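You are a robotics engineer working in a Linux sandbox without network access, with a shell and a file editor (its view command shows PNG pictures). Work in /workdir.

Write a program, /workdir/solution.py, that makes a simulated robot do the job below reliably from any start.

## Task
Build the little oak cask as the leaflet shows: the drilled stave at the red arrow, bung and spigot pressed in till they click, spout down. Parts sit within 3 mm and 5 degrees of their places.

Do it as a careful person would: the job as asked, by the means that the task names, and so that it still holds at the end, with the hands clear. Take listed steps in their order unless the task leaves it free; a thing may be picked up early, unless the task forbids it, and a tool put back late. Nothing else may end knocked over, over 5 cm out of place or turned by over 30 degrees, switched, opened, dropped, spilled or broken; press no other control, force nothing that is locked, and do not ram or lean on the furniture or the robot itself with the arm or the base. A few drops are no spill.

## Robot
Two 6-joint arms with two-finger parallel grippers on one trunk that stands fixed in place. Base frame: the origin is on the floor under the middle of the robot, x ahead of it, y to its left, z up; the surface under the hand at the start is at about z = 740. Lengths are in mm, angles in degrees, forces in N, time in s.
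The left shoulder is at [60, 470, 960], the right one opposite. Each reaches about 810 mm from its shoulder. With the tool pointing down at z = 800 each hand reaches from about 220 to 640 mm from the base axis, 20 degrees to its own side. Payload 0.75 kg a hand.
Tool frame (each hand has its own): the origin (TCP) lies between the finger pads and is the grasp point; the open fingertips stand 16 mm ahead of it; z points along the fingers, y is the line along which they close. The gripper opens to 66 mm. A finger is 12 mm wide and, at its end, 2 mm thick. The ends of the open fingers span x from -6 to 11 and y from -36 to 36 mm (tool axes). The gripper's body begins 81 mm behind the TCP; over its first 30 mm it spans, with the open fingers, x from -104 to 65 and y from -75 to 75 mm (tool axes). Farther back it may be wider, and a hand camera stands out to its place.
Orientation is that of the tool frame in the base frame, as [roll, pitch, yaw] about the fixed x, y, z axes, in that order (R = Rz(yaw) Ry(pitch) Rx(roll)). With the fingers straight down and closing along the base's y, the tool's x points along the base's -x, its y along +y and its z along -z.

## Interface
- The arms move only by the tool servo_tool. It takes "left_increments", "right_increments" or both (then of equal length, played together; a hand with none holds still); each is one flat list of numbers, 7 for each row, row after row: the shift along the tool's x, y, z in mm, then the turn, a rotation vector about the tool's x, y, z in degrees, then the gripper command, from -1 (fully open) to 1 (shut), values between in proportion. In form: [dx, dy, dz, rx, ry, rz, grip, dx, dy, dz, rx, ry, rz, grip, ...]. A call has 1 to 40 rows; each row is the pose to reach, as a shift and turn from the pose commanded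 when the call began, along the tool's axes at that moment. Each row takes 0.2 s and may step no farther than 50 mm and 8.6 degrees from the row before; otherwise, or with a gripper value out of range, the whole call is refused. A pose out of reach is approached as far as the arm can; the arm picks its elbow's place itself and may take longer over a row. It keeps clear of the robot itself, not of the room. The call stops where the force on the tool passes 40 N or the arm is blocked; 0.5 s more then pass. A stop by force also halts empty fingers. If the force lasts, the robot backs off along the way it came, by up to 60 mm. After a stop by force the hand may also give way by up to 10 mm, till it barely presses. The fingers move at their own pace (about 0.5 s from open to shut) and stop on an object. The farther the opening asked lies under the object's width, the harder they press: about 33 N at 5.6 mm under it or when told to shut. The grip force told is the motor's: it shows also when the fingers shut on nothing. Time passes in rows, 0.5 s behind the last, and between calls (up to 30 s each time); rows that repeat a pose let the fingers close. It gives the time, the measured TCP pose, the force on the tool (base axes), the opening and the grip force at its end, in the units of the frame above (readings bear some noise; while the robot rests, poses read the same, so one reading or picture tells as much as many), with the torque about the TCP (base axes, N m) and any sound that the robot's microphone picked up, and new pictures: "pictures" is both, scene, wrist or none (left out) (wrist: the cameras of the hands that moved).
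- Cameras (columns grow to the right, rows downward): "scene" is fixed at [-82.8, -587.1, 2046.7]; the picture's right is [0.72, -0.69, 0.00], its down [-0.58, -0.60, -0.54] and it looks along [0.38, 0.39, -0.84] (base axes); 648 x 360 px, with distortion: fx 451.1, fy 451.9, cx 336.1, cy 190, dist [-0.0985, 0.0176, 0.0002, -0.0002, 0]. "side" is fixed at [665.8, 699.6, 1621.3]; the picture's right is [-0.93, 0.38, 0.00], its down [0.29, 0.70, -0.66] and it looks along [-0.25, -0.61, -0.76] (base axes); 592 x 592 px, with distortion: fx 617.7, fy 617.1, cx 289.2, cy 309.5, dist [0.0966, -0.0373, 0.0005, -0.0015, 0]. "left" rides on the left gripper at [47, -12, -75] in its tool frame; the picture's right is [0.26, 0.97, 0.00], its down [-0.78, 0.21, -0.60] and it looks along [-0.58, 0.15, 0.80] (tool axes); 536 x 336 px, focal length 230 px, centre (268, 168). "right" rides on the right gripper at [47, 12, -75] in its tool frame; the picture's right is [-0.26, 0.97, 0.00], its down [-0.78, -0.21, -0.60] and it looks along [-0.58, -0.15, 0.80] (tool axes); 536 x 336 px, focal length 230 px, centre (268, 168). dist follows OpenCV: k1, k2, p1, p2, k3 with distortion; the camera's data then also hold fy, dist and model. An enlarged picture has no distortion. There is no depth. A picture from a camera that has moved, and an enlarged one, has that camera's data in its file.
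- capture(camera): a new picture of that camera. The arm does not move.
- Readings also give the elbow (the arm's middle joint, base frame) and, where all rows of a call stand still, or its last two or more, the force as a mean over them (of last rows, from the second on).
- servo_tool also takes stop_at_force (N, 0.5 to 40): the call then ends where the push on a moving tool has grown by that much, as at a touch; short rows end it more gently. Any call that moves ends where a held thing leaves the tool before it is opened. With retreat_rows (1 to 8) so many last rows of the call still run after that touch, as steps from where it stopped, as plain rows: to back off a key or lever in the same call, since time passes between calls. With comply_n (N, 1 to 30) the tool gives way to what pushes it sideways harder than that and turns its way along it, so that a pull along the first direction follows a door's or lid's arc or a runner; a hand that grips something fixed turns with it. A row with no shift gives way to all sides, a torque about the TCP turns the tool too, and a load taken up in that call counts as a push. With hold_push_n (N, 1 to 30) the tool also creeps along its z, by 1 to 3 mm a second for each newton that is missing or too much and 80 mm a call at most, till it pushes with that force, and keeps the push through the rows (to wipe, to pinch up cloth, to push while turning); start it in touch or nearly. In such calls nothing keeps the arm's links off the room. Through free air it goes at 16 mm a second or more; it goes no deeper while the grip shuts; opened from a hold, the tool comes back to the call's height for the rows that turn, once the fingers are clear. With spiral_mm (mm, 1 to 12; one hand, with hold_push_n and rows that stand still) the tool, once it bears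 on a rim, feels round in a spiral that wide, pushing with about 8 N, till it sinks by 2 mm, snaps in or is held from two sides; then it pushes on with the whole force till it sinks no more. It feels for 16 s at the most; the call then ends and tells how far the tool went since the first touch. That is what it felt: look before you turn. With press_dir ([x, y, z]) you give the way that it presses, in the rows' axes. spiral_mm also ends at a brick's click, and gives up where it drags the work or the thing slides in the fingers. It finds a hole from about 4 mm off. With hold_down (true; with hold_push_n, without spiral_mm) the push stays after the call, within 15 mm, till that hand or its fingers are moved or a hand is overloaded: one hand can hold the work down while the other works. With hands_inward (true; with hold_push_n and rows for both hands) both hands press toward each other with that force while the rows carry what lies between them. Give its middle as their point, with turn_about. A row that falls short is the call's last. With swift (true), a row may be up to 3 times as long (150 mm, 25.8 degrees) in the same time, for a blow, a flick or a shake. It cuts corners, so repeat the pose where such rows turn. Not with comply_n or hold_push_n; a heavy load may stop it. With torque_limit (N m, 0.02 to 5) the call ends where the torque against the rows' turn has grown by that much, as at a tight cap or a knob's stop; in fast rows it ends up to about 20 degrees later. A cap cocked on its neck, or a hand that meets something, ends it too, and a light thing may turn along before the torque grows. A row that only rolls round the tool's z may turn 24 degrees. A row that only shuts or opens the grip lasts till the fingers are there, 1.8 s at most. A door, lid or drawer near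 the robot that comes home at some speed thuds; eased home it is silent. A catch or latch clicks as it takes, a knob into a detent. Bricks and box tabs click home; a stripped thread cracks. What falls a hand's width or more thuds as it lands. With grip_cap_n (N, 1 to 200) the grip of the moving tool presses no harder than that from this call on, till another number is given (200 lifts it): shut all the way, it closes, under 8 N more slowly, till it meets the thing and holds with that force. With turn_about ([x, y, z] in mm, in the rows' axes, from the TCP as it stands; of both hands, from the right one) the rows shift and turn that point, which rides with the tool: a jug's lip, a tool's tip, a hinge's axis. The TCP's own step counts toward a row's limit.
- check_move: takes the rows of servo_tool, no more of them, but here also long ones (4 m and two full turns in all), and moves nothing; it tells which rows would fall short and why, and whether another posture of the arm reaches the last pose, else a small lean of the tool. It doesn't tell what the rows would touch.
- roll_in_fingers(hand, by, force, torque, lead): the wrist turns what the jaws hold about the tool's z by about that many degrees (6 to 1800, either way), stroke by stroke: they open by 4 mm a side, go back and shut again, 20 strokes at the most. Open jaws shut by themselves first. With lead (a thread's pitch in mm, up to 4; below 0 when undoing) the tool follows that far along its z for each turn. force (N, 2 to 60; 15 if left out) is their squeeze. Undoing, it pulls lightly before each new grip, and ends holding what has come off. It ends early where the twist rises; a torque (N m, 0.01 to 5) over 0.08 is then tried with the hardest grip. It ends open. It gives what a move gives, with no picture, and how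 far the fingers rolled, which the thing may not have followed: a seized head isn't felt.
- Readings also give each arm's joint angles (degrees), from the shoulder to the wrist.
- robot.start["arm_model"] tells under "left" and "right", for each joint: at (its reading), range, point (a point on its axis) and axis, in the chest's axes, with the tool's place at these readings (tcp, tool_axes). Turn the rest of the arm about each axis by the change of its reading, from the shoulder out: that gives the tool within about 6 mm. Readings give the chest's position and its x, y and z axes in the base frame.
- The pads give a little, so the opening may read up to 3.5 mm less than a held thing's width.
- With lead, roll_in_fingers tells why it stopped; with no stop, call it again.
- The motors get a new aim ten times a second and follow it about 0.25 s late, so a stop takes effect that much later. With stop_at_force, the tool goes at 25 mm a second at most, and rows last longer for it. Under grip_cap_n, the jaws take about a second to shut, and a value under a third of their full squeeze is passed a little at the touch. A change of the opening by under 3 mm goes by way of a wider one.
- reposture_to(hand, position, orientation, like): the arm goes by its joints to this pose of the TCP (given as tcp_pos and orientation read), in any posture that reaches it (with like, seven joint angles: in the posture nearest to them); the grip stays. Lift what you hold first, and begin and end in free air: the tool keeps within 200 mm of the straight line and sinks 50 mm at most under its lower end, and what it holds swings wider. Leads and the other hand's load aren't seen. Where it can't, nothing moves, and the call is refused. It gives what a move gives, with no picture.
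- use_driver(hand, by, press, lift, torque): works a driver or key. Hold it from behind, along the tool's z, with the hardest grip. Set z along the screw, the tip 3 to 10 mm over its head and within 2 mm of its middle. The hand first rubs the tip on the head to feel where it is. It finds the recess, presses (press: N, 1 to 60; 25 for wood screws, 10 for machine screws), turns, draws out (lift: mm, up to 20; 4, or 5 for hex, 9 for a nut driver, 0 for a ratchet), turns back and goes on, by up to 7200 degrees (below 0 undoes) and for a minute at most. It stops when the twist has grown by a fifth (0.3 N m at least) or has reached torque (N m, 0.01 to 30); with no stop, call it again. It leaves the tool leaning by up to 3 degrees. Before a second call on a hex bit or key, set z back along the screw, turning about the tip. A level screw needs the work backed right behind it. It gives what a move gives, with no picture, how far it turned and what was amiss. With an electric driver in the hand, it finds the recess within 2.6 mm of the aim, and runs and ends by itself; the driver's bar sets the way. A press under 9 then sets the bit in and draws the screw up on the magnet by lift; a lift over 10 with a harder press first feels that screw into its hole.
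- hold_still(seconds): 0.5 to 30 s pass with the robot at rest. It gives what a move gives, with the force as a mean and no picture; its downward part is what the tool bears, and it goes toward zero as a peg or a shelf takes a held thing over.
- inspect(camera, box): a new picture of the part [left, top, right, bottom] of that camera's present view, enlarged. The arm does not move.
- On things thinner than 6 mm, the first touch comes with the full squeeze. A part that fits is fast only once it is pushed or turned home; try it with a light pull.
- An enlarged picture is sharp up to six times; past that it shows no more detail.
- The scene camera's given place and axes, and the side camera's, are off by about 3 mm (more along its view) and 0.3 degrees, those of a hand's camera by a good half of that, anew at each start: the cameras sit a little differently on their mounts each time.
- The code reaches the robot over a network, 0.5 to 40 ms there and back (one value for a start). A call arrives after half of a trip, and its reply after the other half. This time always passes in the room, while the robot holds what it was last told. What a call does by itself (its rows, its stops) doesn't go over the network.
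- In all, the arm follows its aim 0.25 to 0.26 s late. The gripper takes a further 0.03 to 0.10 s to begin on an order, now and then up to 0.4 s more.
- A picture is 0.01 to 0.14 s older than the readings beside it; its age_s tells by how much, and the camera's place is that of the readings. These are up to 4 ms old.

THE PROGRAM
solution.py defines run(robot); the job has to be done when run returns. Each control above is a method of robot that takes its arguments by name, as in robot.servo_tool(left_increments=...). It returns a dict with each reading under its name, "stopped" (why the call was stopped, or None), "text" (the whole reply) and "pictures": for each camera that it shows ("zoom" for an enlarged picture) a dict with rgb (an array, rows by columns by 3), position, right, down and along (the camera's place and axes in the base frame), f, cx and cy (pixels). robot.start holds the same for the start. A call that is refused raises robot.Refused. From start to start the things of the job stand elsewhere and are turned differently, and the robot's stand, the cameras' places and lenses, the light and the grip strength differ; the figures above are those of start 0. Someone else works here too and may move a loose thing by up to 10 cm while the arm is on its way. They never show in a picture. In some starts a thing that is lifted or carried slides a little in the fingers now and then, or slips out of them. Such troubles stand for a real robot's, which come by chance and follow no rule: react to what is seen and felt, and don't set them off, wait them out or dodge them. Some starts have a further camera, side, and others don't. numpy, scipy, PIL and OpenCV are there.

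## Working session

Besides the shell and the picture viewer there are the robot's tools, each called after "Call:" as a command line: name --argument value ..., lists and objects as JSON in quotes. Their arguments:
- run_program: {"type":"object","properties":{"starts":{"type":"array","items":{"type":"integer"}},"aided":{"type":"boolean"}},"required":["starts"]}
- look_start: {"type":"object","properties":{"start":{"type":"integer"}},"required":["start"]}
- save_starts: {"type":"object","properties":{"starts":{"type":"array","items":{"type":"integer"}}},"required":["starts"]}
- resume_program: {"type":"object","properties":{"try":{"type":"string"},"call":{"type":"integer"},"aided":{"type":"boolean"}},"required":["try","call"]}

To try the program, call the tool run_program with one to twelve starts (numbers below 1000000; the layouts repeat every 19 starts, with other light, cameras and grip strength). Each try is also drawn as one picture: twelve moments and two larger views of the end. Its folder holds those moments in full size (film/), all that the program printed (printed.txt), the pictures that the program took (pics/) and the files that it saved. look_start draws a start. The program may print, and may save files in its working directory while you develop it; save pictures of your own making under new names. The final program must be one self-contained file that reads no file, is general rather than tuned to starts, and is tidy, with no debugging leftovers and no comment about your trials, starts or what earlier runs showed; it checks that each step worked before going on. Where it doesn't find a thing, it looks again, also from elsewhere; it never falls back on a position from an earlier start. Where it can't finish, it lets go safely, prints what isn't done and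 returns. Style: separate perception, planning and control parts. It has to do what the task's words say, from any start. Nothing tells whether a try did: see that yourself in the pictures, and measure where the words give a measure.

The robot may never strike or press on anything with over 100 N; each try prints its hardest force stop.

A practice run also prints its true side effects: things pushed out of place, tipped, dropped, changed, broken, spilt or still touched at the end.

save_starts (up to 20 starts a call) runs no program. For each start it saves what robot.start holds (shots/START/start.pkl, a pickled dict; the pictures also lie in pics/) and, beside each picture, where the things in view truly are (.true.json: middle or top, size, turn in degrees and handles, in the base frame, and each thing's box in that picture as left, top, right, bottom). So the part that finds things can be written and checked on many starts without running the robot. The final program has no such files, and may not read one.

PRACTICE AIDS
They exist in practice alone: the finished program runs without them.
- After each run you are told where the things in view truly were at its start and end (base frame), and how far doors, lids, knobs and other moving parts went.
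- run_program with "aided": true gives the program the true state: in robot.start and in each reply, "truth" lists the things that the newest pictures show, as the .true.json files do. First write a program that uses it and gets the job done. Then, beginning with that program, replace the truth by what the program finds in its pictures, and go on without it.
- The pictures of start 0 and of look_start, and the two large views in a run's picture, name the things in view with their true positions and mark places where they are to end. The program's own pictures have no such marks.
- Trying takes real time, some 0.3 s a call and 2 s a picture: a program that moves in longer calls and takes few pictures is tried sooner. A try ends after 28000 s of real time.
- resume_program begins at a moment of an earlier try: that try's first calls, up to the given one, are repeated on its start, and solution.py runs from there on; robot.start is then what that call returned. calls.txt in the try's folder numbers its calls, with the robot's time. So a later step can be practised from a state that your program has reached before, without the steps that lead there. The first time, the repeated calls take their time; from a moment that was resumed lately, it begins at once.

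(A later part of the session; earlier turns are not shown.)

```bash
cd /workdir; cat src/k_job.py src/j_skills.py
```

```text
# ======================================================================================
# The job, in the leaflet's order.
# ======================================================================================

STAVE_ORDER = (TAP_SLOT, 0, 36, -36, 72, -72, 108, -108, 144, -144)
MOST_MOVES, MOST_SETBACKS = 40, 12
AWKWARD = 3.0


def cask_seats(kit):
    """The seats of the parts that stand in the base, and of those that go on after them."""
    top = pose(BASE_TOP * Z)
    standing = [Seat("stick", kit, top @ pose(-15 * Z), -Z, 0 * Z, 15)]
    standing += [Seat("tap stave" if slot == TAP_SLOT else "stave", kit, top @ turn(slot * Z) @ pose(SLOT_RADIUS * X),
                      -Z, -TENON_LENGTH * Z, TENON_LENGTH, (0, 4, 7), (0, 5, 10), 14 * X * (k > 1))
                 for k, slot in enumerate(STAVE_ORDER)]
    later = []
    for name, (_, _, ledge) in zip(HOOPS, STAVE_STEPS):
        drop = STAVE_HEIGHT - ledge - 0.7
        later.append(Seat(name, kit, top @ pose((ledge + 0.7) * Z), -Z, 0 * Z, drop, tuple(drop - np.array([14, 11, 8, 6, 4.5])),
                          tuple(np.linspace(0, drop, round(drop / 7) + 1)), has_play=True))
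    lid = Seat("lid", kit, top @ pose(STAVE_HEIGHT * Z), -Z, -8 * Z, 8, has_play=True)
    bung = Seat("bung", kit, pose(23 * Z), -Z, -15 * Z, 15, perches=(0, 5, 10), on=lid, needs_click=True)
    spigot = Seat("spigot", kit, standing[1].goal @ pose(TAP_HOLE) @ turn(180 * Z), X, 13 * X, 13,
                  perches=(0, 4, 8), needs_click=True)
    return standing, [*later, lid, bung, spigot]


class Job:
    def __init__(self, robot):
        self.robot, self.world = robot, World(robot.start)
        self.planner = Planner(self.world)
        self.grips = GripPlanner(self.planner)
        self.touches = TouchPlanner(self.grips)
        self.mover = Mover(robot, self.planner)
        self.eyes = Eyes(self.mover)
        self.scout, self.hands = Scout(self.eyes), Hands(self.eyes)
        self.stages = cask_seats(self.world.kit)
        self.seats = [seat for stage in self.stages for seat in stage]
        self.tally, self.shunned = Counter(), []

    def last_grips(self, thing, seat):
        """The grips that can seat a part; after setbacks their costs are stirred, so that others get their turn."""
        stir = 0.4 * min(self.tally["setbacks"], 5)
        return [replace(grip, cost=grip.cost + stir * self.planner.random.random())
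                for grip in self.grips.ways_to_seat(thing, seat)]

    def choose(self, loose, lasts):
        """The part to take next: the highest free one, unless it is awkward to grip or has given trouble."""
        rated = {}
        for pinned, thing in sorted(((self.grips.is_pinned(thing), thing) for thing in loose),
                                    key=lambda entry: (entry[0], -entry[1].centre[2])):
            costs = [grip.cost for grip in self.grips.ways_to_take(thing, lasts, self.shunned)]
            rated[thing] = min([*costs, 6]) + 6 * pinned + 3 * self.tally[thing]
            if rated[thing] < 1.3:
                break
        return min(rated, key=rated.get)

    def loose_parts(self, name):
        """The loose parts of a name; those that aren't known are looked for first."""
        def known():
            return [thing for thing in self.world.named(name) if not thing.seated]

        if name == "tap stave" and not known():
            self.scout.find_tap_stave()
        if not known():
            self.scout.seek(name)
        elif name == "stave" and self.scout.lacking(name) and len(known()) % 3 == 0:
            self.scout.take_stock(USUAL_ZONES[name], [name], 6)
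        if not known():
            raise Setback(f"no {name} is to be seen")
        return known()

    def fetch(self, seat):
        """Take up a part for a seat; one that is stuck in the seat comes first, and one that is home stays."""
        loose = self.loose_parts(seat.name)
        loose = [thing for thing in loose if norm(thing.centre - apply(seat.at(0), thing.shape.centre)) < 30] or loose
        if seat.is_home(loose[0].pose):
            seat.thing = loose[0]
            return
        lasts = self.last_grips(loose[0], seat)
        if not lasts:
            raise Setback(f"no hand can reach the place of the {seat.name}")
        thing = self.choose(loose, lasts)
        self.check_on(thing)
        firsts = (self.grips.ways_to_take(thing, lasts, self.shunned)
                  or self.grips.ways_to_take(thing, lasts, self.shunned, 20000))
        plan = self.grips.chain(thing, firsts, lasts)
        if not plan or plan[1].cost > AWKWARD + 0.5 * self.tally["shoves"]:
            touch = self.touches.shove(thing, 1.0 if plan else 0.3 - self.tally[thing])
            if touch:
                self.tally["shoves"] += 1
                self.hands.shove(thing, touch)
                return self.check_on(thing, 2)
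        if not plan:
            self.tally[thing] += 1
            raise Setback(f"the {thing.name} can be neither gripped nor pushed")
        self.shunned.append(thing.pose @ plan[1].pose)
        self.tally["passes"] = 0
        self.hands.take(thing, plan[1])

    def check_on(self, thing, count=1):
        """Make sure of where a loose part lies; with a further view if it seems to have moved."""
        before = thing.pose
        self.world.loosen(thing, doubt(1.5, 1.5))
        studies = self.eyes.studies(thing, hand_near(thing.centre), spots_on(thing))
        views = first_finds(studies, 1)
        if views and (count > 1 or self.tally["setbacks"] or np.any(np.array(gap(before, thing.pose)) > (5, 6))):
            count = 2
            views += first_finds(studies, 1)
        if len(views) < count:
            raise Lost(thing)
        self.eyes.check_ends(thing, views)
        if norm(thing.centre - apply(before, thing.shape.centre)) > 5 and not self.grips.is_borne(thing):
            raise Lost(thing)

    def deliver(self, thing, seat):
        """Seat a held part, or else pass it to a better grip, or else lay it down."""
        grip, passes = self.hands.grip_on(thing), self.tally["passes"]
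        placing = self.grips.placings(grip.hand, thing, [grip], seat, SLACKS[1 + (passes > 1)])[0]
        if placing and self.tally["insertions"] < 3:
            self.tally["insertions"] += 1
            if Insertion(self.eyes, thing, seat, placing).run():
                return
            self.tally["setbacks"] += 1
        self.tally["insertions"] = 0
        plan = self.grips.chain(thing, [grip], self.last_grips(thing, seat)) if passes < 5 else None
        if plan:
            self.tally["passes"] += 1
            return self.hands.pass_on(thing, *plan[2:])
        self.lay_down(thing)

    def lay_down(self, thing):
        tool = self.touches.resting_place(thing)
        if tool is None:
            raise Setback(f"no place to lay the {thing.name} down")
        self.hands.lay_down(thing, tool)

    def settle(self, seat):
        """Check a part that has been let go. If it isn't home, press on it; if that doesn't help, take it anew."""
        thing, presses = seat.thing, self.tally["presses"]
        if seat.has_clicked:
            self.world.put(thing, seat.at(0), doubt(1, 1))
            return self.world.count_as_seated(thing)
        self.eyes.examine(seat)
        lacks_click = seat.needs_click and presses < 3
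        if seat.is_home(thing.pose, min(0.3 * presses, 0.9)) and not lacks_click:
            if "stave" in thing.name:
                self.world.put(thing, seat.at(0), doubt(0.2, 0.2))
            return self.world.count_as_seated(thing)
        short = seat.miss(thing.pose)[0]
        if thing.name not in HOOPS and (presses % 4 == 3 or (short < 1 and not lacks_click)):
            seat.thing = None
        self.tally["presses"] += 1
        if seat.thing:
            points = pressing_points(thing, seat)
            shifts = np.tile(np.clip(short, 0, 8) * seat.inward, (len(points), 1))
            touch = self.touches.touch(thing, points, seat.inward, shifts)
            if not touch:
                raise Setback(f"no hand can press on the {thing.name}")
            forces = CLICKING_FORCES if seat.needs_click else SEATING_FORCES[:presses + 1]
            seat.has_clicked = self.hands.press(thing, touch, forces) and seat.needs_click

    def advance(self, seat):
        """Bring a seat's part one move nearer to it. Returns whether the seat is filled."""
        held = [thing for thing in self.world.things if thing.holder]
        self.planner.unseen_height = 50 if any(map(self.scout.lacking, KINDS)) else 12
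        if held:
            self.deliver(held[0], seat)
        elif seat.thing in self.world.things:
            self.settle(seat)
        else:
            self.fetch(seat)
        return seat.is_filled

    def recover(self, thing):
        """Find a part again that was lost sight of."""
        if thing.holder:
            self.world.loosen(thing, AFTER_A_CARRY)
            self.tally["doubts"] += 1
            if self.tally["doubts"] % 3 and self.eyes.find_in_hand(thing):
                return
            self.lay_down(thing)
        for seat in self.seats:
            if seat.thing is thing:
                seat.thing = None
        self.scout.seek_around(thing)

    def persist(self, move, *arguments):
        """Repeat a move, through setbacks, till it reports success. Returns whether it did."""
        self.tally, self.shunned, lost = Counter(), [], None
        for _ in range(MOST_MOVES):
            try:
                if lost:
                    thing, lost = lost, None
                    self.recover(thing)
                if move(*arguments):
                    return True
            except (Setback, self.robot.Refused) as setback:
                print(f"Setback: {setback}.")
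                lost = getattr(setback, "thing", None)
                self.tally["setbacks"] += 1
                if self.tally["setbacks"] > MOST_SETBACKS:
                    break
        return False

    def review(self, stage):
        """Look over the parts of a stage that can come loose, but for the stick, which the staves hide."""
        for seat in self.eyes.review([seat for seat in stage if seat.name != "stick" and not seat.has_clicked]):
            self.world.count_as_seated(seat.thing, False)
        return True

    def prepare(self):
        return self.persist(self.scout.get_bearings) and self.persist(self.scout.survey)

    def assemble(self):
        """Fill the seats in their order; after each stage, look it over and mend what has come loose."""
        def fill(stage):
            return all(seat.is_filled or self.persist(self.advance, seat) for seat in stage)

        return all(fill(stage) and self.persist(self.review, stage) and fill(stage) for stage in self.stages)

    def withdraw(self):
        """Lay down what is held, and bring both arms clear."""
        for thing in [thing for thing in self.world.things if thing.holder]:
            self.lay_down(thing)
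        for hand in HANDS:
            self.mover.park(hand)
        return True


def run(robot):
    job = Job(robot)
    if job.prepare():
        job.assemble()
    job.persist(job.withdraw)
    undone = [seat.name for seat in job.seats if not seat.is_filled]
    print("Not in place: " + ", ".join(undone) + "." if undone else "The cask is built.")


# ======================================================================================
# Control: taking a part up, passing it on, seating it, pressing on it and laying it down.
# ======================================================================================

IN_A_NEW_GRIP = doubt([2.5, 1.2, 2.5], 4.5)
AFTER_A_CARRY = doubt([1.2, 0.4, 1.2], [1, 2, 1])
AFTER_A_TOUCH = doubt([0.3, 0.15, 0.3], [0.3, 0.6, 0.3])
SEATING_FORCES, CLICKING_FORCES = (5, 9, 13), (7, 12, 16, 20, 25, 31)
KEEPING_FORCE, MOST_FORCE = 1.0, 28
MOST_PECKS = 24


class Hands:
    def __init__(self, eyes):
        self.eyes, self.mover, self.world = eyes, eyes.mover, eyes.world

    def grip_on(self, thing):
        """The grip by which a part is held now."""
        hand = thing.holder
        return Grip(inv(thing.pose) @ self.world.tool(hand), self.world.opening[hand] + 1.5, hand=hand)

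    def _close_on(self, thing, grip):
        """Come to a grip from a stand-off, looking on the way, and shut the fingers."""
        hand, world, mover = grip.hand, self.world, self.mover

        def tool_at(distance):
            tool = thing.pose @ grip.pose
            return pose(distance * (-tool[:3, 2] if grip.way_out is None else grip.way_out)) @ tool

        if not thing.holder:
            mover.make_room(hand, tool_at(STAND_OFF), tool_at(0))
        mover.go_to(hand, tool_at(STAND_OFF), FULL_OPENING)
        planned = tool_at(0)
        world.loosen(thing, doubt(1.5, 1.5))
        if thing not in self.eyes.look(hand, [thing], sure=AS_EXPECTED)[1]:
            raise Lost(thing) if thing.holder else Setback(f"the {thing.name} isn't to be seen")
        if not thing.holder and np.any(np.array(gap(planned, tool_at(0))) > (5, 6)):
            raise Setback(f"the {thing.name} has shifted")
        mover.slide(hand, tool_at(22), opening=grip.opening)
        self.eyes.look(hand, [thing])
        if gap(tool_at(22), world.tool(hand))[0] > 2.5:
            mover.land(hand, tool_at(40), tool_at(22))
        mover.slide(hand, tool_at(0), pace=8, in_touch=True)
        width = mover.grip(hand, SHUT)
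        if not min(grip.width - 5, 5) < width < max(grip.width + 5, 42 * (grip.family < 0)):
            self._let_go_of(grip, tool_at(STAND_OFF))
            raise Lost(thing, "wasn't gripped as planned")

    def _let_go_of(self, grip, stand_off):
        self.mover.ease(grip.hand)
        self.mover.grip(grip.hand, max(grip.opening, self.world.opening[grip.hand] + 6))
        self.mover.back_off(grip.hand, (stand_off - self.world.tool(grip.hand))[:3, 3])

    def take(self, thing, grip):
        hand, world = grip.hand, self.world
        self._close_on(thing, grip)
        start = world.tool(hand)
        askew = np.abs(grip.pose[:3, 1]).max() < 0.999 and grip.family < 0
        world.put(thing, thing.pose, IN_A_NEW_GRIP + askew * doubt(2, 8), hand)
        self.mover.back_off(hand, 30 * Z)
        if (world.tool(hand) - start)[2, 3] < 20 and self.mover.force(hand) < 14:
            self.mover.back_off(hand, 32 * Z)
        if (world.tool(hand) - start)[2, 3] < 16:
            self.mover.slide(hand, start, pace=6, in_touch=True)
            world.put(thing, thing.pose, doubt(3, 3))
            self._let_go_of(grip, pose(STAND_OFF * grip.way_out) @ start)
            raise Lost(thing, "doesn't come up")
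        if not self.eyes.find_in_hand(thing):
            raise Lost(thing)

    def pass_on(self, thing, taker, meeting):
        """Give a part from the hand that holds it to the other."""
        giver, world, mover = thing.holder, self.world, self.mover
        tool = meeting @ inv(thing.pose) @ world.tool(giver)
        mover.make_room(giver, tool)
        mover.go_to(giver, tool)
        world.loosen(thing, AFTER_A_CARRY)
        if thing not in self.eyes.look(giver, [thing], sure=AS_EXPECTED)[1] and not self.eyes.find_in_hand(thing):
            raise Lost(thing)
        self._close_on(thing, replace(taker, opening=min(taker.width + 18, FULL_OPENING)))
        world.put(thing, thing.pose, IN_A_NEW_GRIP, taker.hand)
        mover.grip(giver, world.opening[giver] + 16)
        mover.back_off(giver, -STAND_OFF * world.tool(giver)[:3, 2])
        if thing in self.eyes.look(giver, [thing], sure=CLEARLY)[1]:
            self.eyes.look(taker.hand, [thing])
        elif not self.eyes.find_in_hand(thing):
            raise Lost(thing)

    def lay_down(self, thing, tool):
        """Lower a held part till the tool has this pose, and let it go."""
        hand, world, mover = thing.holder, self.world, self.mover
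        mover.make_room(hand, tool)
        mover.go_to(hand, pose(50 * Z) @ tool)
        mover.slide(hand, tool, pace=6, in_touch=True)
        mover.grip(hand, world.opening[hand] + 14)
        world.put(thing, thing.pose, doubt(4, 6))
        mover.back_off(hand, STAND_OFF * unit(Z / 2 - tool[:3, 2]))

    def _come_to_touch(self, thing, touch, short):
        """Bring shut fingertips so far short of a touch, looking on the way. Returns the tool's pose at the touch."""
        hand, mover, way = touch.hand, self.mover, thing.pose[:3, :3] @ touch.way

        def tool_at(distance, back=0.0):
            return pose(-distance * way) @ thing.pose @ touch.pose @ pose(-back * Z)

        mover.make_room(hand, tool_at(14, STAND_OFF), tool_at(0))
        mover.go_to(hand, tool_at(14, STAND_OFF), FULL_OPENING)
        self.eyes.look(hand, [thing])
        mover.grip(hand, SHUT)
        mover.slide(hand, tool_at(14))
        self.eyes.look(hand)
        mover.land(hand, tool_at(14), tool_at(short))
        return tool_at(0)

    def press(self, thing, touch, forces):
        """Press on a part harder and harder; once more after it has clicked. Returns whether it has."""
        hand, world, mover = touch.hand, self.world, self.mover
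        tool, clicks = self._come_to_touch(thing, touch, 3), mover.clicks
        point, (way, shift) = apply(thing.pose, touch.point), [touch.way, touch.shift] @ thing.pose[:3, :3].T
        mover.lean(hand, tool, point, forces[0] * way)
        for force in forces:
            is_last = mover.clicks > clicks
            if mover.force(hand) > MOST_FORCE or not mover.lean(hand, pose(shift) @ tool, point, force * way) or is_last:
                break
        mover.ease(hand)
        mover.back_off(hand, -14 * way)
        mover.back_off(hand, -STAND_OFF * world.tool(hand)[:3, 2])
        world.put(thing, pose(0.7 * shift) @ thing.pose, doubt(2, 2))
        return mover.clicks > clicks

    def shove(self, thing, touch):
        """Set the fingertips down beside a lying part and push it along, as far as it goes lightly."""
        hand, world, mover = touch.hand, self.world, self.mover
        tool, shift = self._come_to_touch(thing, touch, 0), thing.pose[:3, :3] @ touch.shift
        try:
            for goal in pose(np.outer([0.35, 0.7, 1], shift)) @ tool:
                mover.slide(hand, goal, pace=5, in_touch=True)
                if gap(goal, world.tool(hand))[0] > 9:
                    break
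        finally:
            gone = (world.tool(hand) - tool)[:3, 3] * [1, 1, 0]
            world.put(thing, shoved(thing, apply(thing.pose, touch.point), gone), doubt([8, 8, 3], [4, 4, 9]))
            mover.back_off(hand, 0.6 * STAND_OFF * unit(Z - 0.5 * tool[:3, 2]) - 5 * unit(shift))


class Insertion:
    """Brings a held part into its seat: by sight up to the mouth, and from there by touch."""

    def __init__(self, eyes, thing, seat, placing):
        self.eyes, self.mover, self.world, self.random = eyes, eyes.mover, eyes.world, eyes.planner.random
        self.thing, self.seat, self.placing, self.hand = thing, seat, placing, thing.holder
        self.hosts = [seat.host] if seat.on else []
        self.studies, self.clicks_before = iter(()), self.mover.clicks

    def run(self):
        """Returns whether the part went in and has been let go."""
        seat = self.seat
        self.line_up()
        if self.enter():
            if seat.has_play or (self.press_home() if seat.needs_click else self.ease_home()):
                self.let_go()
                return True
            self.mover.ease(self.hand)
            self.mover.back_off(self.hand, -(seat.engage + 6 - self.height()) * seat.inward)
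        self.mover.slide(self.hand, self.tool_at(seat.engage + 20, 1))
        return False

    @property
    def has_clicked(self):
        return self.seat.needs_click and self.mover.clicks > self.clicks_before

    def tool_at(self, height, aside=0.0):
        return self.seat.at(height, aside) @ self.placing.spin @ inv(self.thing.pose) @ self.world.tool(self.hand)

    @property
    def tip(self):
        return apply(self.thing.pose, self.seat.tip)

    @property
    def spots(self):
        return np.vstack([spots_on(self.thing, self.tip), spots_on(self.thing, most=6)])

    def watch(self):
        """Measure the part; if no camera finds it, allow that it has slid; if doubt is left, look from elsewhere."""
        thing, seat = self.thing, self.seat
        seen = self.eyes.watch(thing, seat, self.spots, self.hosts)
        if not seen:
            self.world.loosen(thing, AFTER_A_CARRY)
            seen = self.eyes.watch(thing, seat, self.spots, self.hosts)
        is_sure = seen and self.world.doubt_between(thing, seat.tip, seat.host) < 1.2 + 0.8 * seat.has_play
        return is_sure or bool(first_finds(self.studies, 1)) or seen

    def height(self):
        """How far the part is short of its seat; a wide part, at its hindmost side."""
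        short, _, slant = self.seat.miss(self.thing.pose)
        return short + self.seat.has_play * 50 * np.sin(np.radians(slant))

    def height_after_touch(self):
        self.world.jog(self.hand)
        self.world.loosen(self.thing, AFTER_A_TOUCH)
        self.watch()
        return self.height()

    def line_up(self):
        """Hold the part before its seat, and measure it there with the other hand's camera."""
        thing, seat, hand, world = self.thing, self.seat, self.hand, self.world
        start, end = self.tool_at(seat.engage + 20, 1), self.tool_at(self.placing.short)
        later = (self.tool_at(seat.engage + 13), end, pose(STAND_OFF * self.placing.way_out) @ end)
        self.mover.make_room(hand, start, *later)
        self.mover.go_to(hand, start)
        world.loosen(thing, AFTER_A_CARRY)
        avoid = [body.grown(ARM_MARGIN / 2) for tool in later
                 for body in arm_bodies(hand, *world.reach(hand, world.posture(hand, tool)), self.placing.opening)]
        at_mouth = apply(seat.at(seat.engage + 4) @ self.placing.spin @ inv(thing.pose), spots_on(thing, self.tip, 25, 8))
        self.studies = self.eyes.studies(thing, OTHER[hand], np.vstack([self.spots, at_mouth]), self.hosts, avoid)
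        views = first_finds(self.studies, 2)
        if not views and not self.watch():
            raise Lost(thing)
        if self.eyes.check_ends(thing, views):
            raise Setback(f"the {thing.name} is the other way round")
        if np.any(np.array(gap(start, self.tool_at(seat.engage + 20, 1))) > (9, 6)):
            raise Setback(f"the {thing.name} has slid in the fingers")

    def stray(self, attempt):
        """Where to aim beside the hole: against the way that a blocked tip skids, and more at random each time."""
        inward = self.seat.inward
        skid = self.mover.give(self.hand, self.tip, -inward) @ self.mover.slopes(self.hand, self.tip)
        skid = (skid - inward * (skid @ inward)) / abs(skid @ inward)
        dither = np.cross(inward, self.random.normal(size=3)) * min(0.12 * attempt, 1.1)
        return 0 * X if self.seat.has_play and attempt < 6 else dither - skid / max(norm(skid), 0.7)

    def hover(self, stray):
        """Come to rest just before the mouth, near enough to its line."""
        engage = self.seat.engage
        for _ in range(4):
            self.mover.land(self.hand, self.tool_at(engage + 13, 0.15), pose(stray) @ self.tool_at(engage + 3.5))
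            if not self.watch():
                raise Lost(self.thing)
            if self.seat.miss(pose(-stray) @ self.thing.pose)[1] < 2:
                return

    def enter(self):
        """Peck at the hole till the part is in; one that has play must be centred as well. Returns whether it is."""
        seat, hand, mover = self.seat, self.hand, self.mover
        bottom = self.placing.short or -1.5
        depth = bottom if seat.has_play else max(seat.engage - 6, bottom)
        inside, blocked = seat.engage - min(3, (seat.engage - depth) / 3), 0
        for attempt in range(MOST_PECKS):
            stray = self.stray(attempt)
            self.hover(stray)
            mover.slide(hand, pose(stray) @ self.tool_at(depth), pace=3, in_touch=True)
            reached = seat.miss(self.thing.pose)[0]
            if reached < seat.engage - 1:
                if not seat.has_play:
                    mover.lean(hand, self.tool_at(depth), self.tip, 3 * seat.inward)
                is_in = self.has_clicked or self.height_after_touch() < inside
                if is_in and (not seat.has_play or seat.miss(self.thing.pose)[1] < 1.3 + attempt / 5):
                    return True
            mover.slide(hand, self.tool_at(seat.engage + 6), pace=6, in_touch=True)
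            self.world.loosen(self.thing, AFTER_A_TOUCH)
            blocked += reached > seat.engage + 2
            if blocked > 4:
                break
            if attempt % 4 == 3:
                next(self.studies, None)
        return False

    def is_in_line(self):
        """Whether the tip is where the hole would keep it."""
        short, aside, _ = self.seat.miss(self.thing.pose)
        return -4 < short < self.seat.engage - 2 and aside < 4

    def lean(self, force):
        """Push the part toward the place where it is let go. Returns whether more force may be tried."""
        has_run = self.mover.lean(self.hand, self.tool_at(self.placing.short), self.tip, force * self.seat.inward)
        if not self.has_clicked:
            self.height_after_touch()
        return has_run and (self.has_clicked or self.is_in_line()) and self.mover.force(self.hand) < MOST_FORCE

    def ease_home(self):
        """Lean on a loose part only while it sinks. Returns whether it would drop home if it were let go."""
        for force in (0, *SEATING_FORCES[:2])[not self.placing.short:]:
            before = self.height()
            if before < self.placing.short + 1.5 or not self.lean(force) or (force and self.height() > before - 0.7):
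                break
        return self.height() < 4 or self.is_in_line()

    def press_home(self):
        """Lean harder and harder till the part clicks, and once more. Returns whether it would stay if let go."""
        for force in CLICKING_FORCES:
            is_last = self.has_clicked
            if not self.lean(force) or is_last:
                break
        return self.has_clicked or (self.is_in_line() and self.height() < self.seat.engage / 2)

    def let_go(self):
        """Open the hand and draw it back. A part that has clicked is pressed a little till it is free."""
        hand, seat, world, mover = self.hand, self.seat, self.world, self.mover
        if self.has_clicked:
            mover.lean(hand, world.tool(hand), self.tip, KEEPING_FORCE * seat.inward)
        elif not seat.has_play:
            mover.ease(hand)
        mover.grip(hand, self.placing.opening)
        world.put(self.thing, seat.at(0) @ self.placing.spin, doubt(2, 2))
        seat.thing = self.thing
        mover.back_off(hand, STAND_OFF * self.placing.way_out)
        seat.has_clicked = self.has_clicked
```

```bash
cd /workdir; cat src/i_eyes.py; cat src/c_kit.py
```

```text
# ======================================================================================
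# Looking: choosing pictures, and keeping the world up to date with them.
# ======================================================================================

# Zones of the table, as their corners in the kit's frame.
LEFT_ZONE, RIGHT_ZONE = np.array([[-235, 70], [235, 530]]), np.array([[-215, -440], [150, -80]])
HOLDER_ZONE, MIDDLE_ZONE = np.array([[-240, 110], [-100, 250]]), np.array([[-240, -140], [190, 140]])
REST_ZONE = np.array([[-200, -55], [-95, 55]])
WIDE_ZONES = (MIDDLE_ZONE, np.array([[-240, 0], [280, 600]]), np.array([[-240, -560], [280, 0]]))
USUAL_ZONES = {"stave": LEFT_ZONE, "tap stave": LEFT_ZONE, "stick": HOLDER_ZONE, "bung": HOLDER_ZONE,
               "spigot": REST_ZONE, "lid": RIGHT_ZONE, **dict.fromkeys(HOOPS, RIGHT_ZONE)}
HOMES = {"stick": pose(STICK_HOLDER), "bung": pose([-160, 187.1, -17.8]), "spigot": pose(SPIGOT_REST)}
LEAST_SCORES = {"stick": 20, "bung": 12, "spigot": 15, "lid": 40, **dict.fromkeys(HOOPS, 40)}
# The least score, share and lead of a fit that is believed.
AS_EXPECTED, CLEARLY, BEYOND_DOUBT = (2.0, 0.45, 0.0), (8.0, 0.45, 1.5), (12.0, 0.5, 2.0)
# How far from a part, and how steeply from above, a hand's camera looks at it.
CLOSE_UP = (170, 280), (10, 85)


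def within(zone, point):
    return ((point[:2] > zone[0]) & (point[:2] < zone[1])).all()


def spots_on(thing, centre=None, reach=60, most=24):
    """Some edge points of a thing: all over it, or near a point."""
    points = apply(thing.pose, thing.shape.points)
    if centre is not None:
        away = norm(points - centre)
        points = points[away < max(reach, away.min() + 15)]
    return points[::len(points) // most + 1]


def hand_near(point):
    return "left" if point[1] > 0 else "right"


def first_finds(studies, count):
    """The first so many views that showed a thing, allowing for two that didn't."""
    return list(itertools.islice(filter(None, itertools.islice(studies, count + 2)), count))


class Eyes:
    def __init__(self, mover):
        self.mover, self.planner, self.world = mover, mover.planner, mover.world
        self.fixed = [name for name in FIXED_CAMERAS if name in self.world.mounts]

    def look(self, camera, things=(), around=None, **search):
        """Take a picture and measure the kit and these things. Returns the view and all that was found."""
        view = self.mover.picture(camera, around)
        found = [self.world.kit] if self.world.measure(camera, view, self.world.kit, enough=(30, 0.52)) else []
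        return view, found + [thing for thing in things if self.world.measure(camera, view, thing, **search)]

    def look_closely(self, camera, things, spots, **search):
        """The same with an enlarged picture of the spots; no picture is taken if the camera can't show them."""
        outlook = self.mover.outlook(camera)
        shown = spots[outlook.shows(spots, self.world.things)]
        if len(shown) < 3 or (camera in HANDS and norm(shown - outlook.eye).min() > 400):
            return None, []
        return self.look(camera, things, np.vstack([shown, ball(shown.mean(0), 55)]), **search)

    def find_near(self, camera, view, thing, leeway):
        """Seek a thing in a view, farther from its supposed place than its doubt allows."""
        self.world.loosen(thing, leeway)
        fit = self.world.measure(camera, view, thing, BEYOND_DOUBT, samples=5000)
        if not fit:
            self.world.loosen(thing, -leeway)
        return fit

    def _move_to_see(self, hand, spots, known, distances, elevations, avoid):
        world, planner = self.world, self.planner
        opening = world.opening[hand] if world.held_by(hand) else FULL_OPENING
        scenery = [thing for thing in world.things if thing.holder != hand] + world.arm(OTHER[hand])
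        for _ in range(4):
            found = planner.viewpoint(hand, spots, known, scenery, planner.surroundings(hand) + list(avoid),
                                      distances, elevations, opening)
            route = planner.route(hand, found[0], opening) if found and found[1] > 0 else None
            if route is not None:
                self.mover.travel(hand, route, None if world.held_by(hand) else opening)
                return True
        return False

    def tour(self, hand, spots, distances, elevations, avoid=()):
        """Bring a hand's camera to one viewpoint after another, each adding most to what is known of the spots."""
        known = np.tile(0.1 * np.eye(3), (len(spots), 1, 1))
        while self._move_to_see(hand, spots, known, distances, elevations, avoid):
            outlook = self.mover.outlook(hand)
            known += bearing_information(outlook.eye, spots) * outlook.shows(spots, self.world.things)[:, None, None]
            yield

    def studies(self, thing, hand, spots, hosts=(), avoid=()):
        """Measure a thing from ever new viewpoints; yields each view in the kit's frame, or None if it isn't found."""
        leeway = doubt(4, 5)
        for _ in self.tour(hand, spots, *CLOSE_UP, avoid):
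            whole, found = self.look(hand, [thing], sure=CLEARLY)
            if thing not in found and self.find_near(hand, whole, thing, leeway):
                found.append(thing)
            close, also = self.look_closely(hand, [*hosts, thing], spots, sure=AS_EXPECTED if thing in found else CLEARLY)
            if thing in found + also:
                yield (close or whole).seen_from(self.world.kit.pose)
            else:
                leeway = doubt(8, 12)
                yield None

    def watch(self, thing, seat, spots, hosts=()):
        """Measure a held part in one camera after another, till its tip's place is well known.

        Returns whether any camera found it.
        """
        seen = False
        for camera in (OTHER[thing.holder], *reversed(self.fixed), thing.holder):
            seen |= thing in self.look_closely(camera, [*hosts, thing], spots)[1]
            if seen and self.world.doubt_between(thing, seat.tip, seat.host) < 0.4:
                break
        return seen

    def find_in_hand(self, thing):
        """Measure how a part sits in the hand; if need be, hold it up in the middle. Returns whether it was found."""
        hand = thing.holder

        def is_found():
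            return (thing in self.look(hand, [thing], sure=CLEARLY, samples=5000)[1]
                    or bool(first_finds(self.studies(thing, OTHER[hand], spots_on(thing)), 1)))

        if is_found():
            return True
        self.mover.park(OTHER[hand])
        self.mover.go(hand, SHOWING[hand])
        return is_found()

    def others_on_kit(self, thing):
        back = inv(self.world.kit.pose)
        return [other.moved(back) for other in self.world.things if other is not thing]

    def check_ends(self, thing, views):
        """Turn a part over or end for end if the views, in the kit's frame, show it so. Returns whether they do."""
        world, shape, others, fits = self.world, thing.shape, self.others_on_kit(thing), []
        if shape not in LOOK_ALIKES or not views:
            return False
        for at in world.on_kit(thing.pose) @ LOOK_ALIKES[shape]:
            fit = locate(views, Body("", shape, at), doubt(3, 3), others, 2, 400)
            fits.append(replace(fit, score=fit.score + shade_score(views, Body("", shape, fit.pose), others)))
        best = max(fits, key=lambda fit: fit.score)
        if best.score < 1.05 * fits[0].score + 4:
            return False
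        world.put(thing, world.kit.pose @ best.pose, doubt(2, 2), thing.holder)
        return True

    def _views_at_hand(self, spots, cameras):
        looks = [self.look_closely(camera, (), spots) for camera in cameras]
        return [view.seen_from(self.world.kit.pose) for view, found in looks if found]

    def _views_around(self, spots, count):
        return [view for hand in HANDS for _ in itertools.islice(self.tour(hand, spots, (200, 300), (10, 70)), count)
                for view in self._views_at_hand(spots, [hand])]

    def _fit_in_seat(self, seat, views):
        """The best pose, in the kit's frame, for a part that is in its seat or caught on its way there."""
        others, shape = self.others_on_kit(seat.thing), seat.thing.shape
        lever = self.world.on_kit(seat.at(0))[:3, :3] @ (shape.centre - seat.tip)
        spread = doubt([1.5, 1.5, 3], [3, 3, 1]) if seat.has_play else hinged(doubt(1.8, 3), lever)
        fits = []
        for height in seat.perches:
            fits.append(locate(views, Body("", shape, self.world.on_kit(seat.at(height))), spread, others, 2, 600))
            if fits[0].share > 0.6 and fits[0].score > 45:
                break
        return max(fits, key=lambda fit: fit.score)

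    def examine(self, seat):
        """Measure the part that has been let go at a seat; with more views unless it is plainly home."""
        thing, world = seat.thing, self.world
        spots = np.vstack([spots_on(Body("", thing.shape, seat.at(height))) for height in (0, seat.perches[-1])])
        views = self._views_at_hand(spots, (*HANDS, *self.fixed))
        fit = self._fit_in_seat(seat, views)
        if len(views) < 2 or fit.share < 0.5 or not seat.is_home(world.kit.pose @ fit.pose):
            fit = self._fit_in_seat(seat, views + self._views_around(spots, 1))
        if fit.share < 0.35:
            raise Lost(thing)
        world.put(thing, world.kit.pose @ fit.pose, fit.spread + doubt(0.3, 0.3))

    def review(self, seats):
        """Those of the filled seats whose parts now seem to be out of place."""
        spots = np.vstack([spots_on(seat.thing, most=8) for seat in seats])
        views = self._views_around(spots, 2) + self._views_at_hand(spots, self.fixed)
        fits = [self._fit_in_seat(seat, views) for seat in seats]
        return [seat for seat, fit in zip(seats, fits)
                if fit.in_sight > 40 and (fit.share < 0.35 or not seat.is_home(self.world.kit.pose @ fit.pose, 0.8))]


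class Scout:
    """Finds the kit and the parts whose places aren't known."""

    def __init__(self, eyes):
        self.eyes, self.mover, self.planner, self.world = eyes, eyes.mover, eyes.planner, eyes.world
        self.searches = Counter()

    def get_bearings(self):
        """Find the kit and the leaflet, and learn how each arm differs from its readings."""
        world, mover = self.world, self.mover
        for hand in HANDS:
            world.measure_fingers(hand, mover.picture(hand))
            mover.regain_aim(hand)
            mover.follow(hand, REST[hand])
        table = apply(IN_FRONT, box(-240, 330, -450, 450, TABLE_LEVEL, 10))
        views = [(camera, mover.picture(camera, table)) for camera in self.eyes.fixed]
        if not [1 for camera, view in views if world.measure(camera, view, world.kit, samples=8000)]:
            raise Setback("the kit isn't to be seen")
        if not world.named("leaflet"):
            leaflet = world.add("leaflet", LEAFLET, world.kit.pose @ pose([190, 0, TABLE_LEVEL]),
                                doubt([20, 35, 2], [0.3, 1.5, 9]))
            world.measure(*views[0], leaflet)
        base = spots_on(world.kit, world.kit.pose[:3, 3], 120)
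        for hand in HANDS:
            found = 0
            for _ in itertools.islice(self.eyes.tour(hand, base, (270, 360), (45, 85)), 5):
                view = mover.picture(hand)
                world.measure_fingers(hand, view)
                found += bool(world.measure(hand, view, world.kit, (30, 0.4, 5), samples=5000))
                if found == 2:
                    break
            mover.park(hand)
        return True

    def _gather_views(self, zone, count):
        """Views of a zone from several sides, in the kit's frame."""
        world, eyes = self.world, self.eyes
        hand = hand_near(apply(world.kit.pose, np.r_[zone.mean(0), 0]))
        self.mover.park(OTHER[hand])
        spots = np.stack(np.meshgrid(*np.linspace(*zone, 9).T), -1).reshape(-1, 2)
        spots = apply(world.kit.pose, np.c_[spots, floor_heights(spots) + 30])
        around, views = spots if np.ptp(zone, axis=0).max() < 200 else None, []
        for _ in itertools.islice(eyes.tour(hand, spots, (240, 380), (50, 88)), count + 2):
            view, found = eyes.look(hand, around=around)
            views += [view.seen_from(world.kit.pose)] if found else []
            if len(views) == count:
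                break
        self.mover.park(hand)
        return views + [eyes.look(camera, around=spots)[0].seen_from(world.kit.pose) for camera in eyes.fixed]

    def lacking(self, name):
        """How many parts of this name are nowhere in the world; the tap stave counts as a stave."""
        if "stave" in name:
            return 10 - len(self.world.named("stave") + self.world.named("tap stave"))
        return 1 - len(self.world.named(name))

    def _check_known(self, zone, views):
        """Correct or forget the loose parts in a zone. Returns all that is known, in the kit's frame."""
        world = self.world
        bodies = {thing: thing.moved(inv(world.kit.pose)) for thing in world.things}
        for thing, body in list(bodies.items()):
            if thing.name in KINDS and not thing.seated and within(zone, body.centre):
                fit = refine(views, body, doubt(2, 2), [other for other in bodies.values() if other is not body])
                if fit.share >= 0.42:
                    body.pose = fit.pose
                    world.put(thing, world.kit.pose @ fit.pose, fit.spread + doubt(1, 1))
                elif fit.in_sight > 20:
                    world.forget(thing)
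                    del bodies[thing]
        return bodies.values()

    def take_stock(self, zone, names, count, last_places=()):
        """Look over a zone: check the loose parts known there, and seek the lacking ones of these names."""
        world, views = self.world, self._gather_views(zone, count)
        search = Search(views, self._check_known(zone, views))

        def add(name, fit):
            thing = world.add(name, KINDS[name].shape, world.kit.pose @ fit.pose, fit.spread + doubt(1, 1))
            if name == "stave":
                thing.drilled = drilled_score(views, fit.pose, search.known)
            else:
                search.explain(Body(name, thing.shape, fit.pose))

        def near_last_places(shape):
            return [locate(views, Body("", shape, at), doubt(10, 10), search.known, samples=6000).pose for at in last_places]

        for name in [name for name in HOMES if name in names and self.lacking(name)]:
            fit = search.fit(KINDS[name].shape, HOMES[name])
            if fit.score > LEAST_SCORES[name] and fit.share > 0.5:
                add(name, fit)
        if any("stave" in name for name in names) and self.lacking("stave"):
            for fit in search.staves(self.lacking("stave"), near_last_places(STAVE)):
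                add("stave", fit)
        for name in [name for name in names if name in LEAST_SCORES and self.lacking(name)]:
            shape = KINDS[name].shape
            nearby = near_last_places(shape) + ([HOMES[name]] if name in HOMES else [])
            fits = [search.fit(shape, at) for at in (*nearby, *search.resting(shape, KINDS[name].rests, zone))]
            if name in HOOPS:
                fits = [fit for fit in fits if hoop_metal(views, Body(name, shape, fit.pose), search.known) == name]
            best = max(fits, key=lambda fit: fit.score, default=None)
            if best and best.score > LEAST_SCORES[name]:
                add(name, best)

    def survey(self):
        """The first look over the whole table."""
        self.take_stock(RIGHT_ZONE, ["lid", *HOOPS], 4)
        self.take_stock(LEFT_ZONE, ["stick", "stave"], 8)
        self.planner.unseen_height = 12
        self.take_stock(HOLDER_ZONE, ["stick", "bung"], 3)
        self.take_stock(REST_ZONE, ["spigot"], 2)
        return True

    def seek(self, name):
        """Look for a part where it usually is; when asked again, in one wider zone after another."""
        zones = (USUAL_ZONES[name], *WIDE_ZONES)
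        self.searches[name] += 1
        self.take_stock(zones[(self.searches[name] - 1) % len(zones)], [name], 6)

    def seek_around(self, thing):
        """Give up what was known of a part, and look for it around its last place."""
        at = self.world.on_kit(thing.pose)
        self.world.forget(thing)
        zone = np.clip(apply(at, thing.shape.centre)[:2] + [[-150], [150]], *WORK_SPACE[:, :2])
        self.take_stock(zone, [thing.name], 5, [at])

    def find_tap_stave(self):
        """Look closely at the staves, the likeliest first, till one shows the tap hole."""
        eyes = self.eyes
        for thing in sorted(self.world.named("stave"), key=lambda thing: -thing.drilled):
            views = first_finds(eyes.studies(thing, hand_near(thing.centre), spots_on(thing, apply(thing.pose, TAP_HOLE))), 2)
            eyes.check_ends(thing, views)
            thing.drilled = drilled_score(views, self.world.on_kit(thing.pose), [thing.moved(inv(self.world.kit.pose)),
                                                                                 *eyes.others_on_kit(thing)])
            if thing.drilled > 5:
                thing.name, thing.shape = "tap stave", TAP_STAVE
                return


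# ======================================================================================
# The shapes of the kit and of the robot.
# ======================================================================================

# The kit's own frame has its origin in the middle of the base, just under the slots' chamfers.
BASE_TOP, MAT_LEVEL, TABLE_LEVEL, TABLE_EDGE = 0.7, -39.3, -49.3, -239.7
SLOT_RADIUS, TAP_SLOT = 52.6, 180
STAVE_HEIGHT, TENON_LENGTH, STAVE_INSIDE = 150, 14, -7.1
STAVE_STEPS = ((62.8, 0, 17), (60.2, 17, 73), (57.6, 73, 123.3), (55, 123.3, 150))
TAP_HOLE = np.array([7.6, 0, 54.6])
RACK_SLOTS = np.array([[x, 244.5 + 54 * k, -21.8] for x in (-69.9, 35.2) for k in range(-2, 3)])
STICK_HOLDER, SPIGOT_REST = np.array([-160, 243, -36.0]), np.array([-134.4, 0, -10.1])


def kit_shapes():
    """The kit as the cameras see it; the base, racks and holders alone; the mat and the table alone."""
    slot = rectangle(3.75, 9.25, 0) + SLOT_RADIUS * X
    marks = [(apply(turn(36 * k * Z), slot), Z) for k in range(10)]
    marks += [(circle(9.4, 0, 16), Z), (np.array([[-62, 0, 0], [-72, 9.5, 0], [-72, -9.5, 0]]), Z),
              (rectangle(154.2, 409.7, MAT_LEVEL) - 45.5 * X, Z), (circle(8.8, -17.8, 16) + [-160, 187.1, 0], Z)]
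    solids = [lathe([(71.9, 0), (71.9, -19.8)], 20, 9), box(-79.6, 79.6, -79.6, 79.6, MAT_LEVEL, -19.8),
              box(-180, -140, 165.2, 265, MAT_LEVEL, -17.8), box(-159.3, -135.5, -11.8, 11.8, MAT_LEVEL, -17.8)]
    solids += [box(x - 17.9, x + 17.9, 109.4, 378.9, MAT_LEVEL, -21.8) for x in set(RACK_SLOTS[:, 0])]
    marks += [(rectangle(4, 9.7, 0) + slot, Z) for slot in RACK_SLOTS]
    marks += [(np.array([[TABLE_EDGE, y, TABLE_LEVEL] for y in (-440, 440)]), np.array([Z, -Z]))]
    blocks = [box(-199.7, 108.7, -409.7, 409.7, TABLE_LEVEL, MAT_LEVEL),
              box(TABLE_EDGE, 600, -900, 900, TABLE_LEVEL - 40, TABLE_LEVEL)]
    return Shape(solids, marks, blocks, 4), Shape(blocks=solids), Shape(blocks=blocks)


def leaflet_shape():
    """An A3 sheet that leans back on its stand; the origin is the middle of its lower edge."""
    sheet = apply(turn(30 * Y), box(0, 2, -210, 210, 0, 297))
    stand = np.vstack([apply(turn(30 * Y), box(4, 5, -190, 190, 10, 200)), box(10, 190, -200, 200, 0, 1)])
    return Shape([sheet], blocks=[stand], spacing=10)


def tap_hole_marks():
    return [(apply(pose([x, 0, TAP_HOLE[2]], rot(90 * Y)), circle(radius, 0, 14)), np.sign(x) * X)
            for x, radius in ((STAVE_INSIDE, 5.5), (TAP_HOLE[0], 5.1), (TAP_HOLE[0], 9.5))]


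def stave_shape(marks=()):
    """x points out of the cask and z up; the origin is in the shoulder, over the tenon."""
    solids = [box(-3.5, 3.5, -9, 9, -TENON_LENGTH, 0)]
    for radius, low, high in STAVE_STEPS:
        section = np.vstack([radius * heading(np.linspace(-17.4, 17.4, 7)) - SLOT_RADIUS * X,
                             [[STAVE_INSIDE, -14.2, 0], [STAVE_INSIDE, 14.2, 0]]])
        solids.append(np.vstack([section + low * Z, section + high * Z]))
    middle = np.array([[0, y, z] for y in (-7, 7) for z in (10, 35, 80, 110, 140)])
    return Shape(solids, marks, bulk=[np.vstack(solids[1:]), solids[0]],
                 patches=[(middle + STAVE_INSIDE * X, -X, -0.5), (middle + 5 * X, X, 0.3)])


def stick_shape():
    """The origin is in the foot; the top end has no grooves."""
    return Shape([lathe([(8.6, 0), (8.6, 120)], 20)], spacing=2.5,
                 patches=[(circle(8.6, z, 6), circle(1, 0, 6), -0.4) for z in range(25, 120, 20)])


def hoop_shape(radius, height, wall=2.1):
    """The origin is in the middle of the lower rim."""
    pieces = [np.array([r * heading(15.0 * (k + j)) + z * Z for r in (radius - wall + 0.5, radius - 0.1)
                        for j in (0, 1) for z in (0, height)]) for k in range(24)]
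    outward = circle(1, 0, 60, 3)
    rims = [(circle(radius, height, 60), Z), (circle(radius - wall, height, 60), Z),
            (circle(radius, 0, 60), outward), (circle(radius - wall, 0, 60), -outward)]
    return Shape(marks=rims, blocks=pieces, spacing=7, bulk=[np.vstack(pieces[k:k + 2]) for k in range(0, 24, 2)])


def lid_shape():
    """The origin is in the underside of the rim."""
    return Shape([lathe([(43, -8), (43, 0)], 32), lathe([(55.2, 0), (55.2, 7.3)], 40),
                  lathe([(20, 7.3), (20, 23)])], [(circle(8.9, 23, 16), Z)], patches=[(circle(42, 7.3, 12), Z, 0.4)])


def bung_shape():
    """The origin is in the underside of the head."""
    return Shape([lathe([(6.9, -15), (8.5, -12.2), (8.5, 0)], 20),
                  lathe([(13.9, 0), (13.9, 11.7), (12.2, 14.1)])], spacing=2,
                 patches=[(circle(6, 14.1, 4), Z, -0.3), (circle(13.9, 6, 8), circle(1, 0, 8), -0.3),
                          (circle(8.5, -9, 8), circle(1, 0, 8), 0.3)])


def spigot_shape():
    """The plug points along x from the origin; the spout points down."""
    body, handle = (-39.3, 0, -7.6, 7.6, -7.6, 7.6), (-32.2, -6.8, -2.8, 2.8, 13.3, 21.9)
    round_parts = [apply(turn(90 * Y), lathe([(4.8, 0), (4.8, 9.8), (3.6, 13.2)], 16)),
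                   lathe([(4.9, -7.4), (3.85, -24)], 16) - 30.7 * X, lathe([(3.3, 7), (3.3, 14)], 16) - 19.6 * X]
    return Shape([rounded_box(1.3, *body), rounded_box(1, *handle), *round_parts], spacing=2,
                 bulk=[box(*body), box(*handle), *round_parts[:2]])


def finger_solid(side, *sections):
    """A piece of a finger in the tool's frame, from cross-sections (z, least x, most x, least y, most y)."""
    return np.array([(x, side * y, z) for z, x0, x1, y0, y1 in sections for x in (x0, x1) for y in (y0, y1)])


def finger_shape(side):
    tip, knuckle = (15.5, -1, 8.8, 0, 1.8), (-42, -22.5, 26, 3.5, 26)
    return Shape(blocks=[finger_solid(side, tip, (0, -6.8, 13.4, 0, 8.3), knuckle),
                         finger_solid(side, knuckle, (-56, -28, 30, 4.5, 30), (-81, -18, 22, 4, 40))])


def open_fingers_shape():
    """The edges by which a hand's camera finds its own place on the hand."""
    def both(*sections):
        return [finger_solid(side, *sections) + side * FULL_OPENING / 2 * Y for side in (1, -1)]

    knuckle, window = (-40, -11, 22.3, 0, 17), np.array([[4.5, 0, -5.1], [14.1, 0, -40], [-2.2, 0, -40]])
    return Shape(both((15.5, -1, 8.8, 0, 1.8), knuckle),
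                 [(window + side * FULL_OPENING / 2 * Y, -side * Y) for side in (1, -1)],
                 both(knuckle, (-52, -14, 31, 0, 23), (-81, -14, 31, 0, 36)), 1.5)


FULL_OPENING = 66.0
PAD, FINGERTIPS = np.array([2.5, 0, 6]), box(-1, 8.8, -1.8, 1.8, 15.5, 15.5)
KIT, FIXTURES, FLOOR = kit_shapes()
MAT = Shape(blocks=[FLOOR.solids[0].corners])
WALLS = Shape(blocks=[box(-900, 600, -760, -715, -100, 1000), box(545, 600, -760, 900, -100, 1000)])
LEAFLET, OPEN_FINGERS = leaflet_shape(), open_fingers_shape()
STAVE, TAP_STAVE, STICK = stave_shape(), stave_shape(tap_hole_marks()), stick_shape()
TAP_HOLE_ONLY = Shape(marks=tap_hole_marks(), blocks=[box(-6, 6, -9, 9, 45, 64)])
HOOPS = {"iron hoop": hoop_shape(62.8, 20), "steel hoop": hoop_shape(60.3, 16), "brass hoop": hoop_shape(57.8, 16)}
LID, BUNG, SPIGOT = lid_shape(), bung_shape(), spigot_shape()
# What is left of a part without the end that goes into a hole.
CORES = {STAVE: Shape(blocks=[STAVE.bulk[0].corners]), STICK: Shape(blocks=[lathe([(8.6, 21), (8.6, 120)])]),
         BUNG: Shape(blocks=[BUNG.solids[1].corners]), SPIGOT: Shape(blocks=[SPIGOT.bulk[0].corners])}
FINGERS = {side: finger_shape(side) for side in (1, -1)}
RAIL = np.vstack([box(-19, 22, -76, 76, -110, -77), box(-36, 30, -15, 15, -110, -77)])
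BRACKET = np.array([[x, y, z] for y in (-24, 24) for x, z in ((-30, -110), (-104, -91), (-117, -120), (-108, -145), (-30, -145))])
PALM = Shape(blocks=[RAIL, box(-30, 32, -40, 40, -150, -110), BRACKET,
                     box(30, 63, -24, 24, -95, -65), box(-30, 30, -32, 32, -225, -150)])
LIMB = Shape(blocks=[box(-32, 32, -32, 32, -20, 320)])
STAND = Body("stand", Shape(blocks=[box(-300, 170, -600, 600, 770, 835), box(0, 120, 410, 530, 835, 1000),
                                    box(0, 120, -530, -410, 835, 1000)]), np.eye(4))
```

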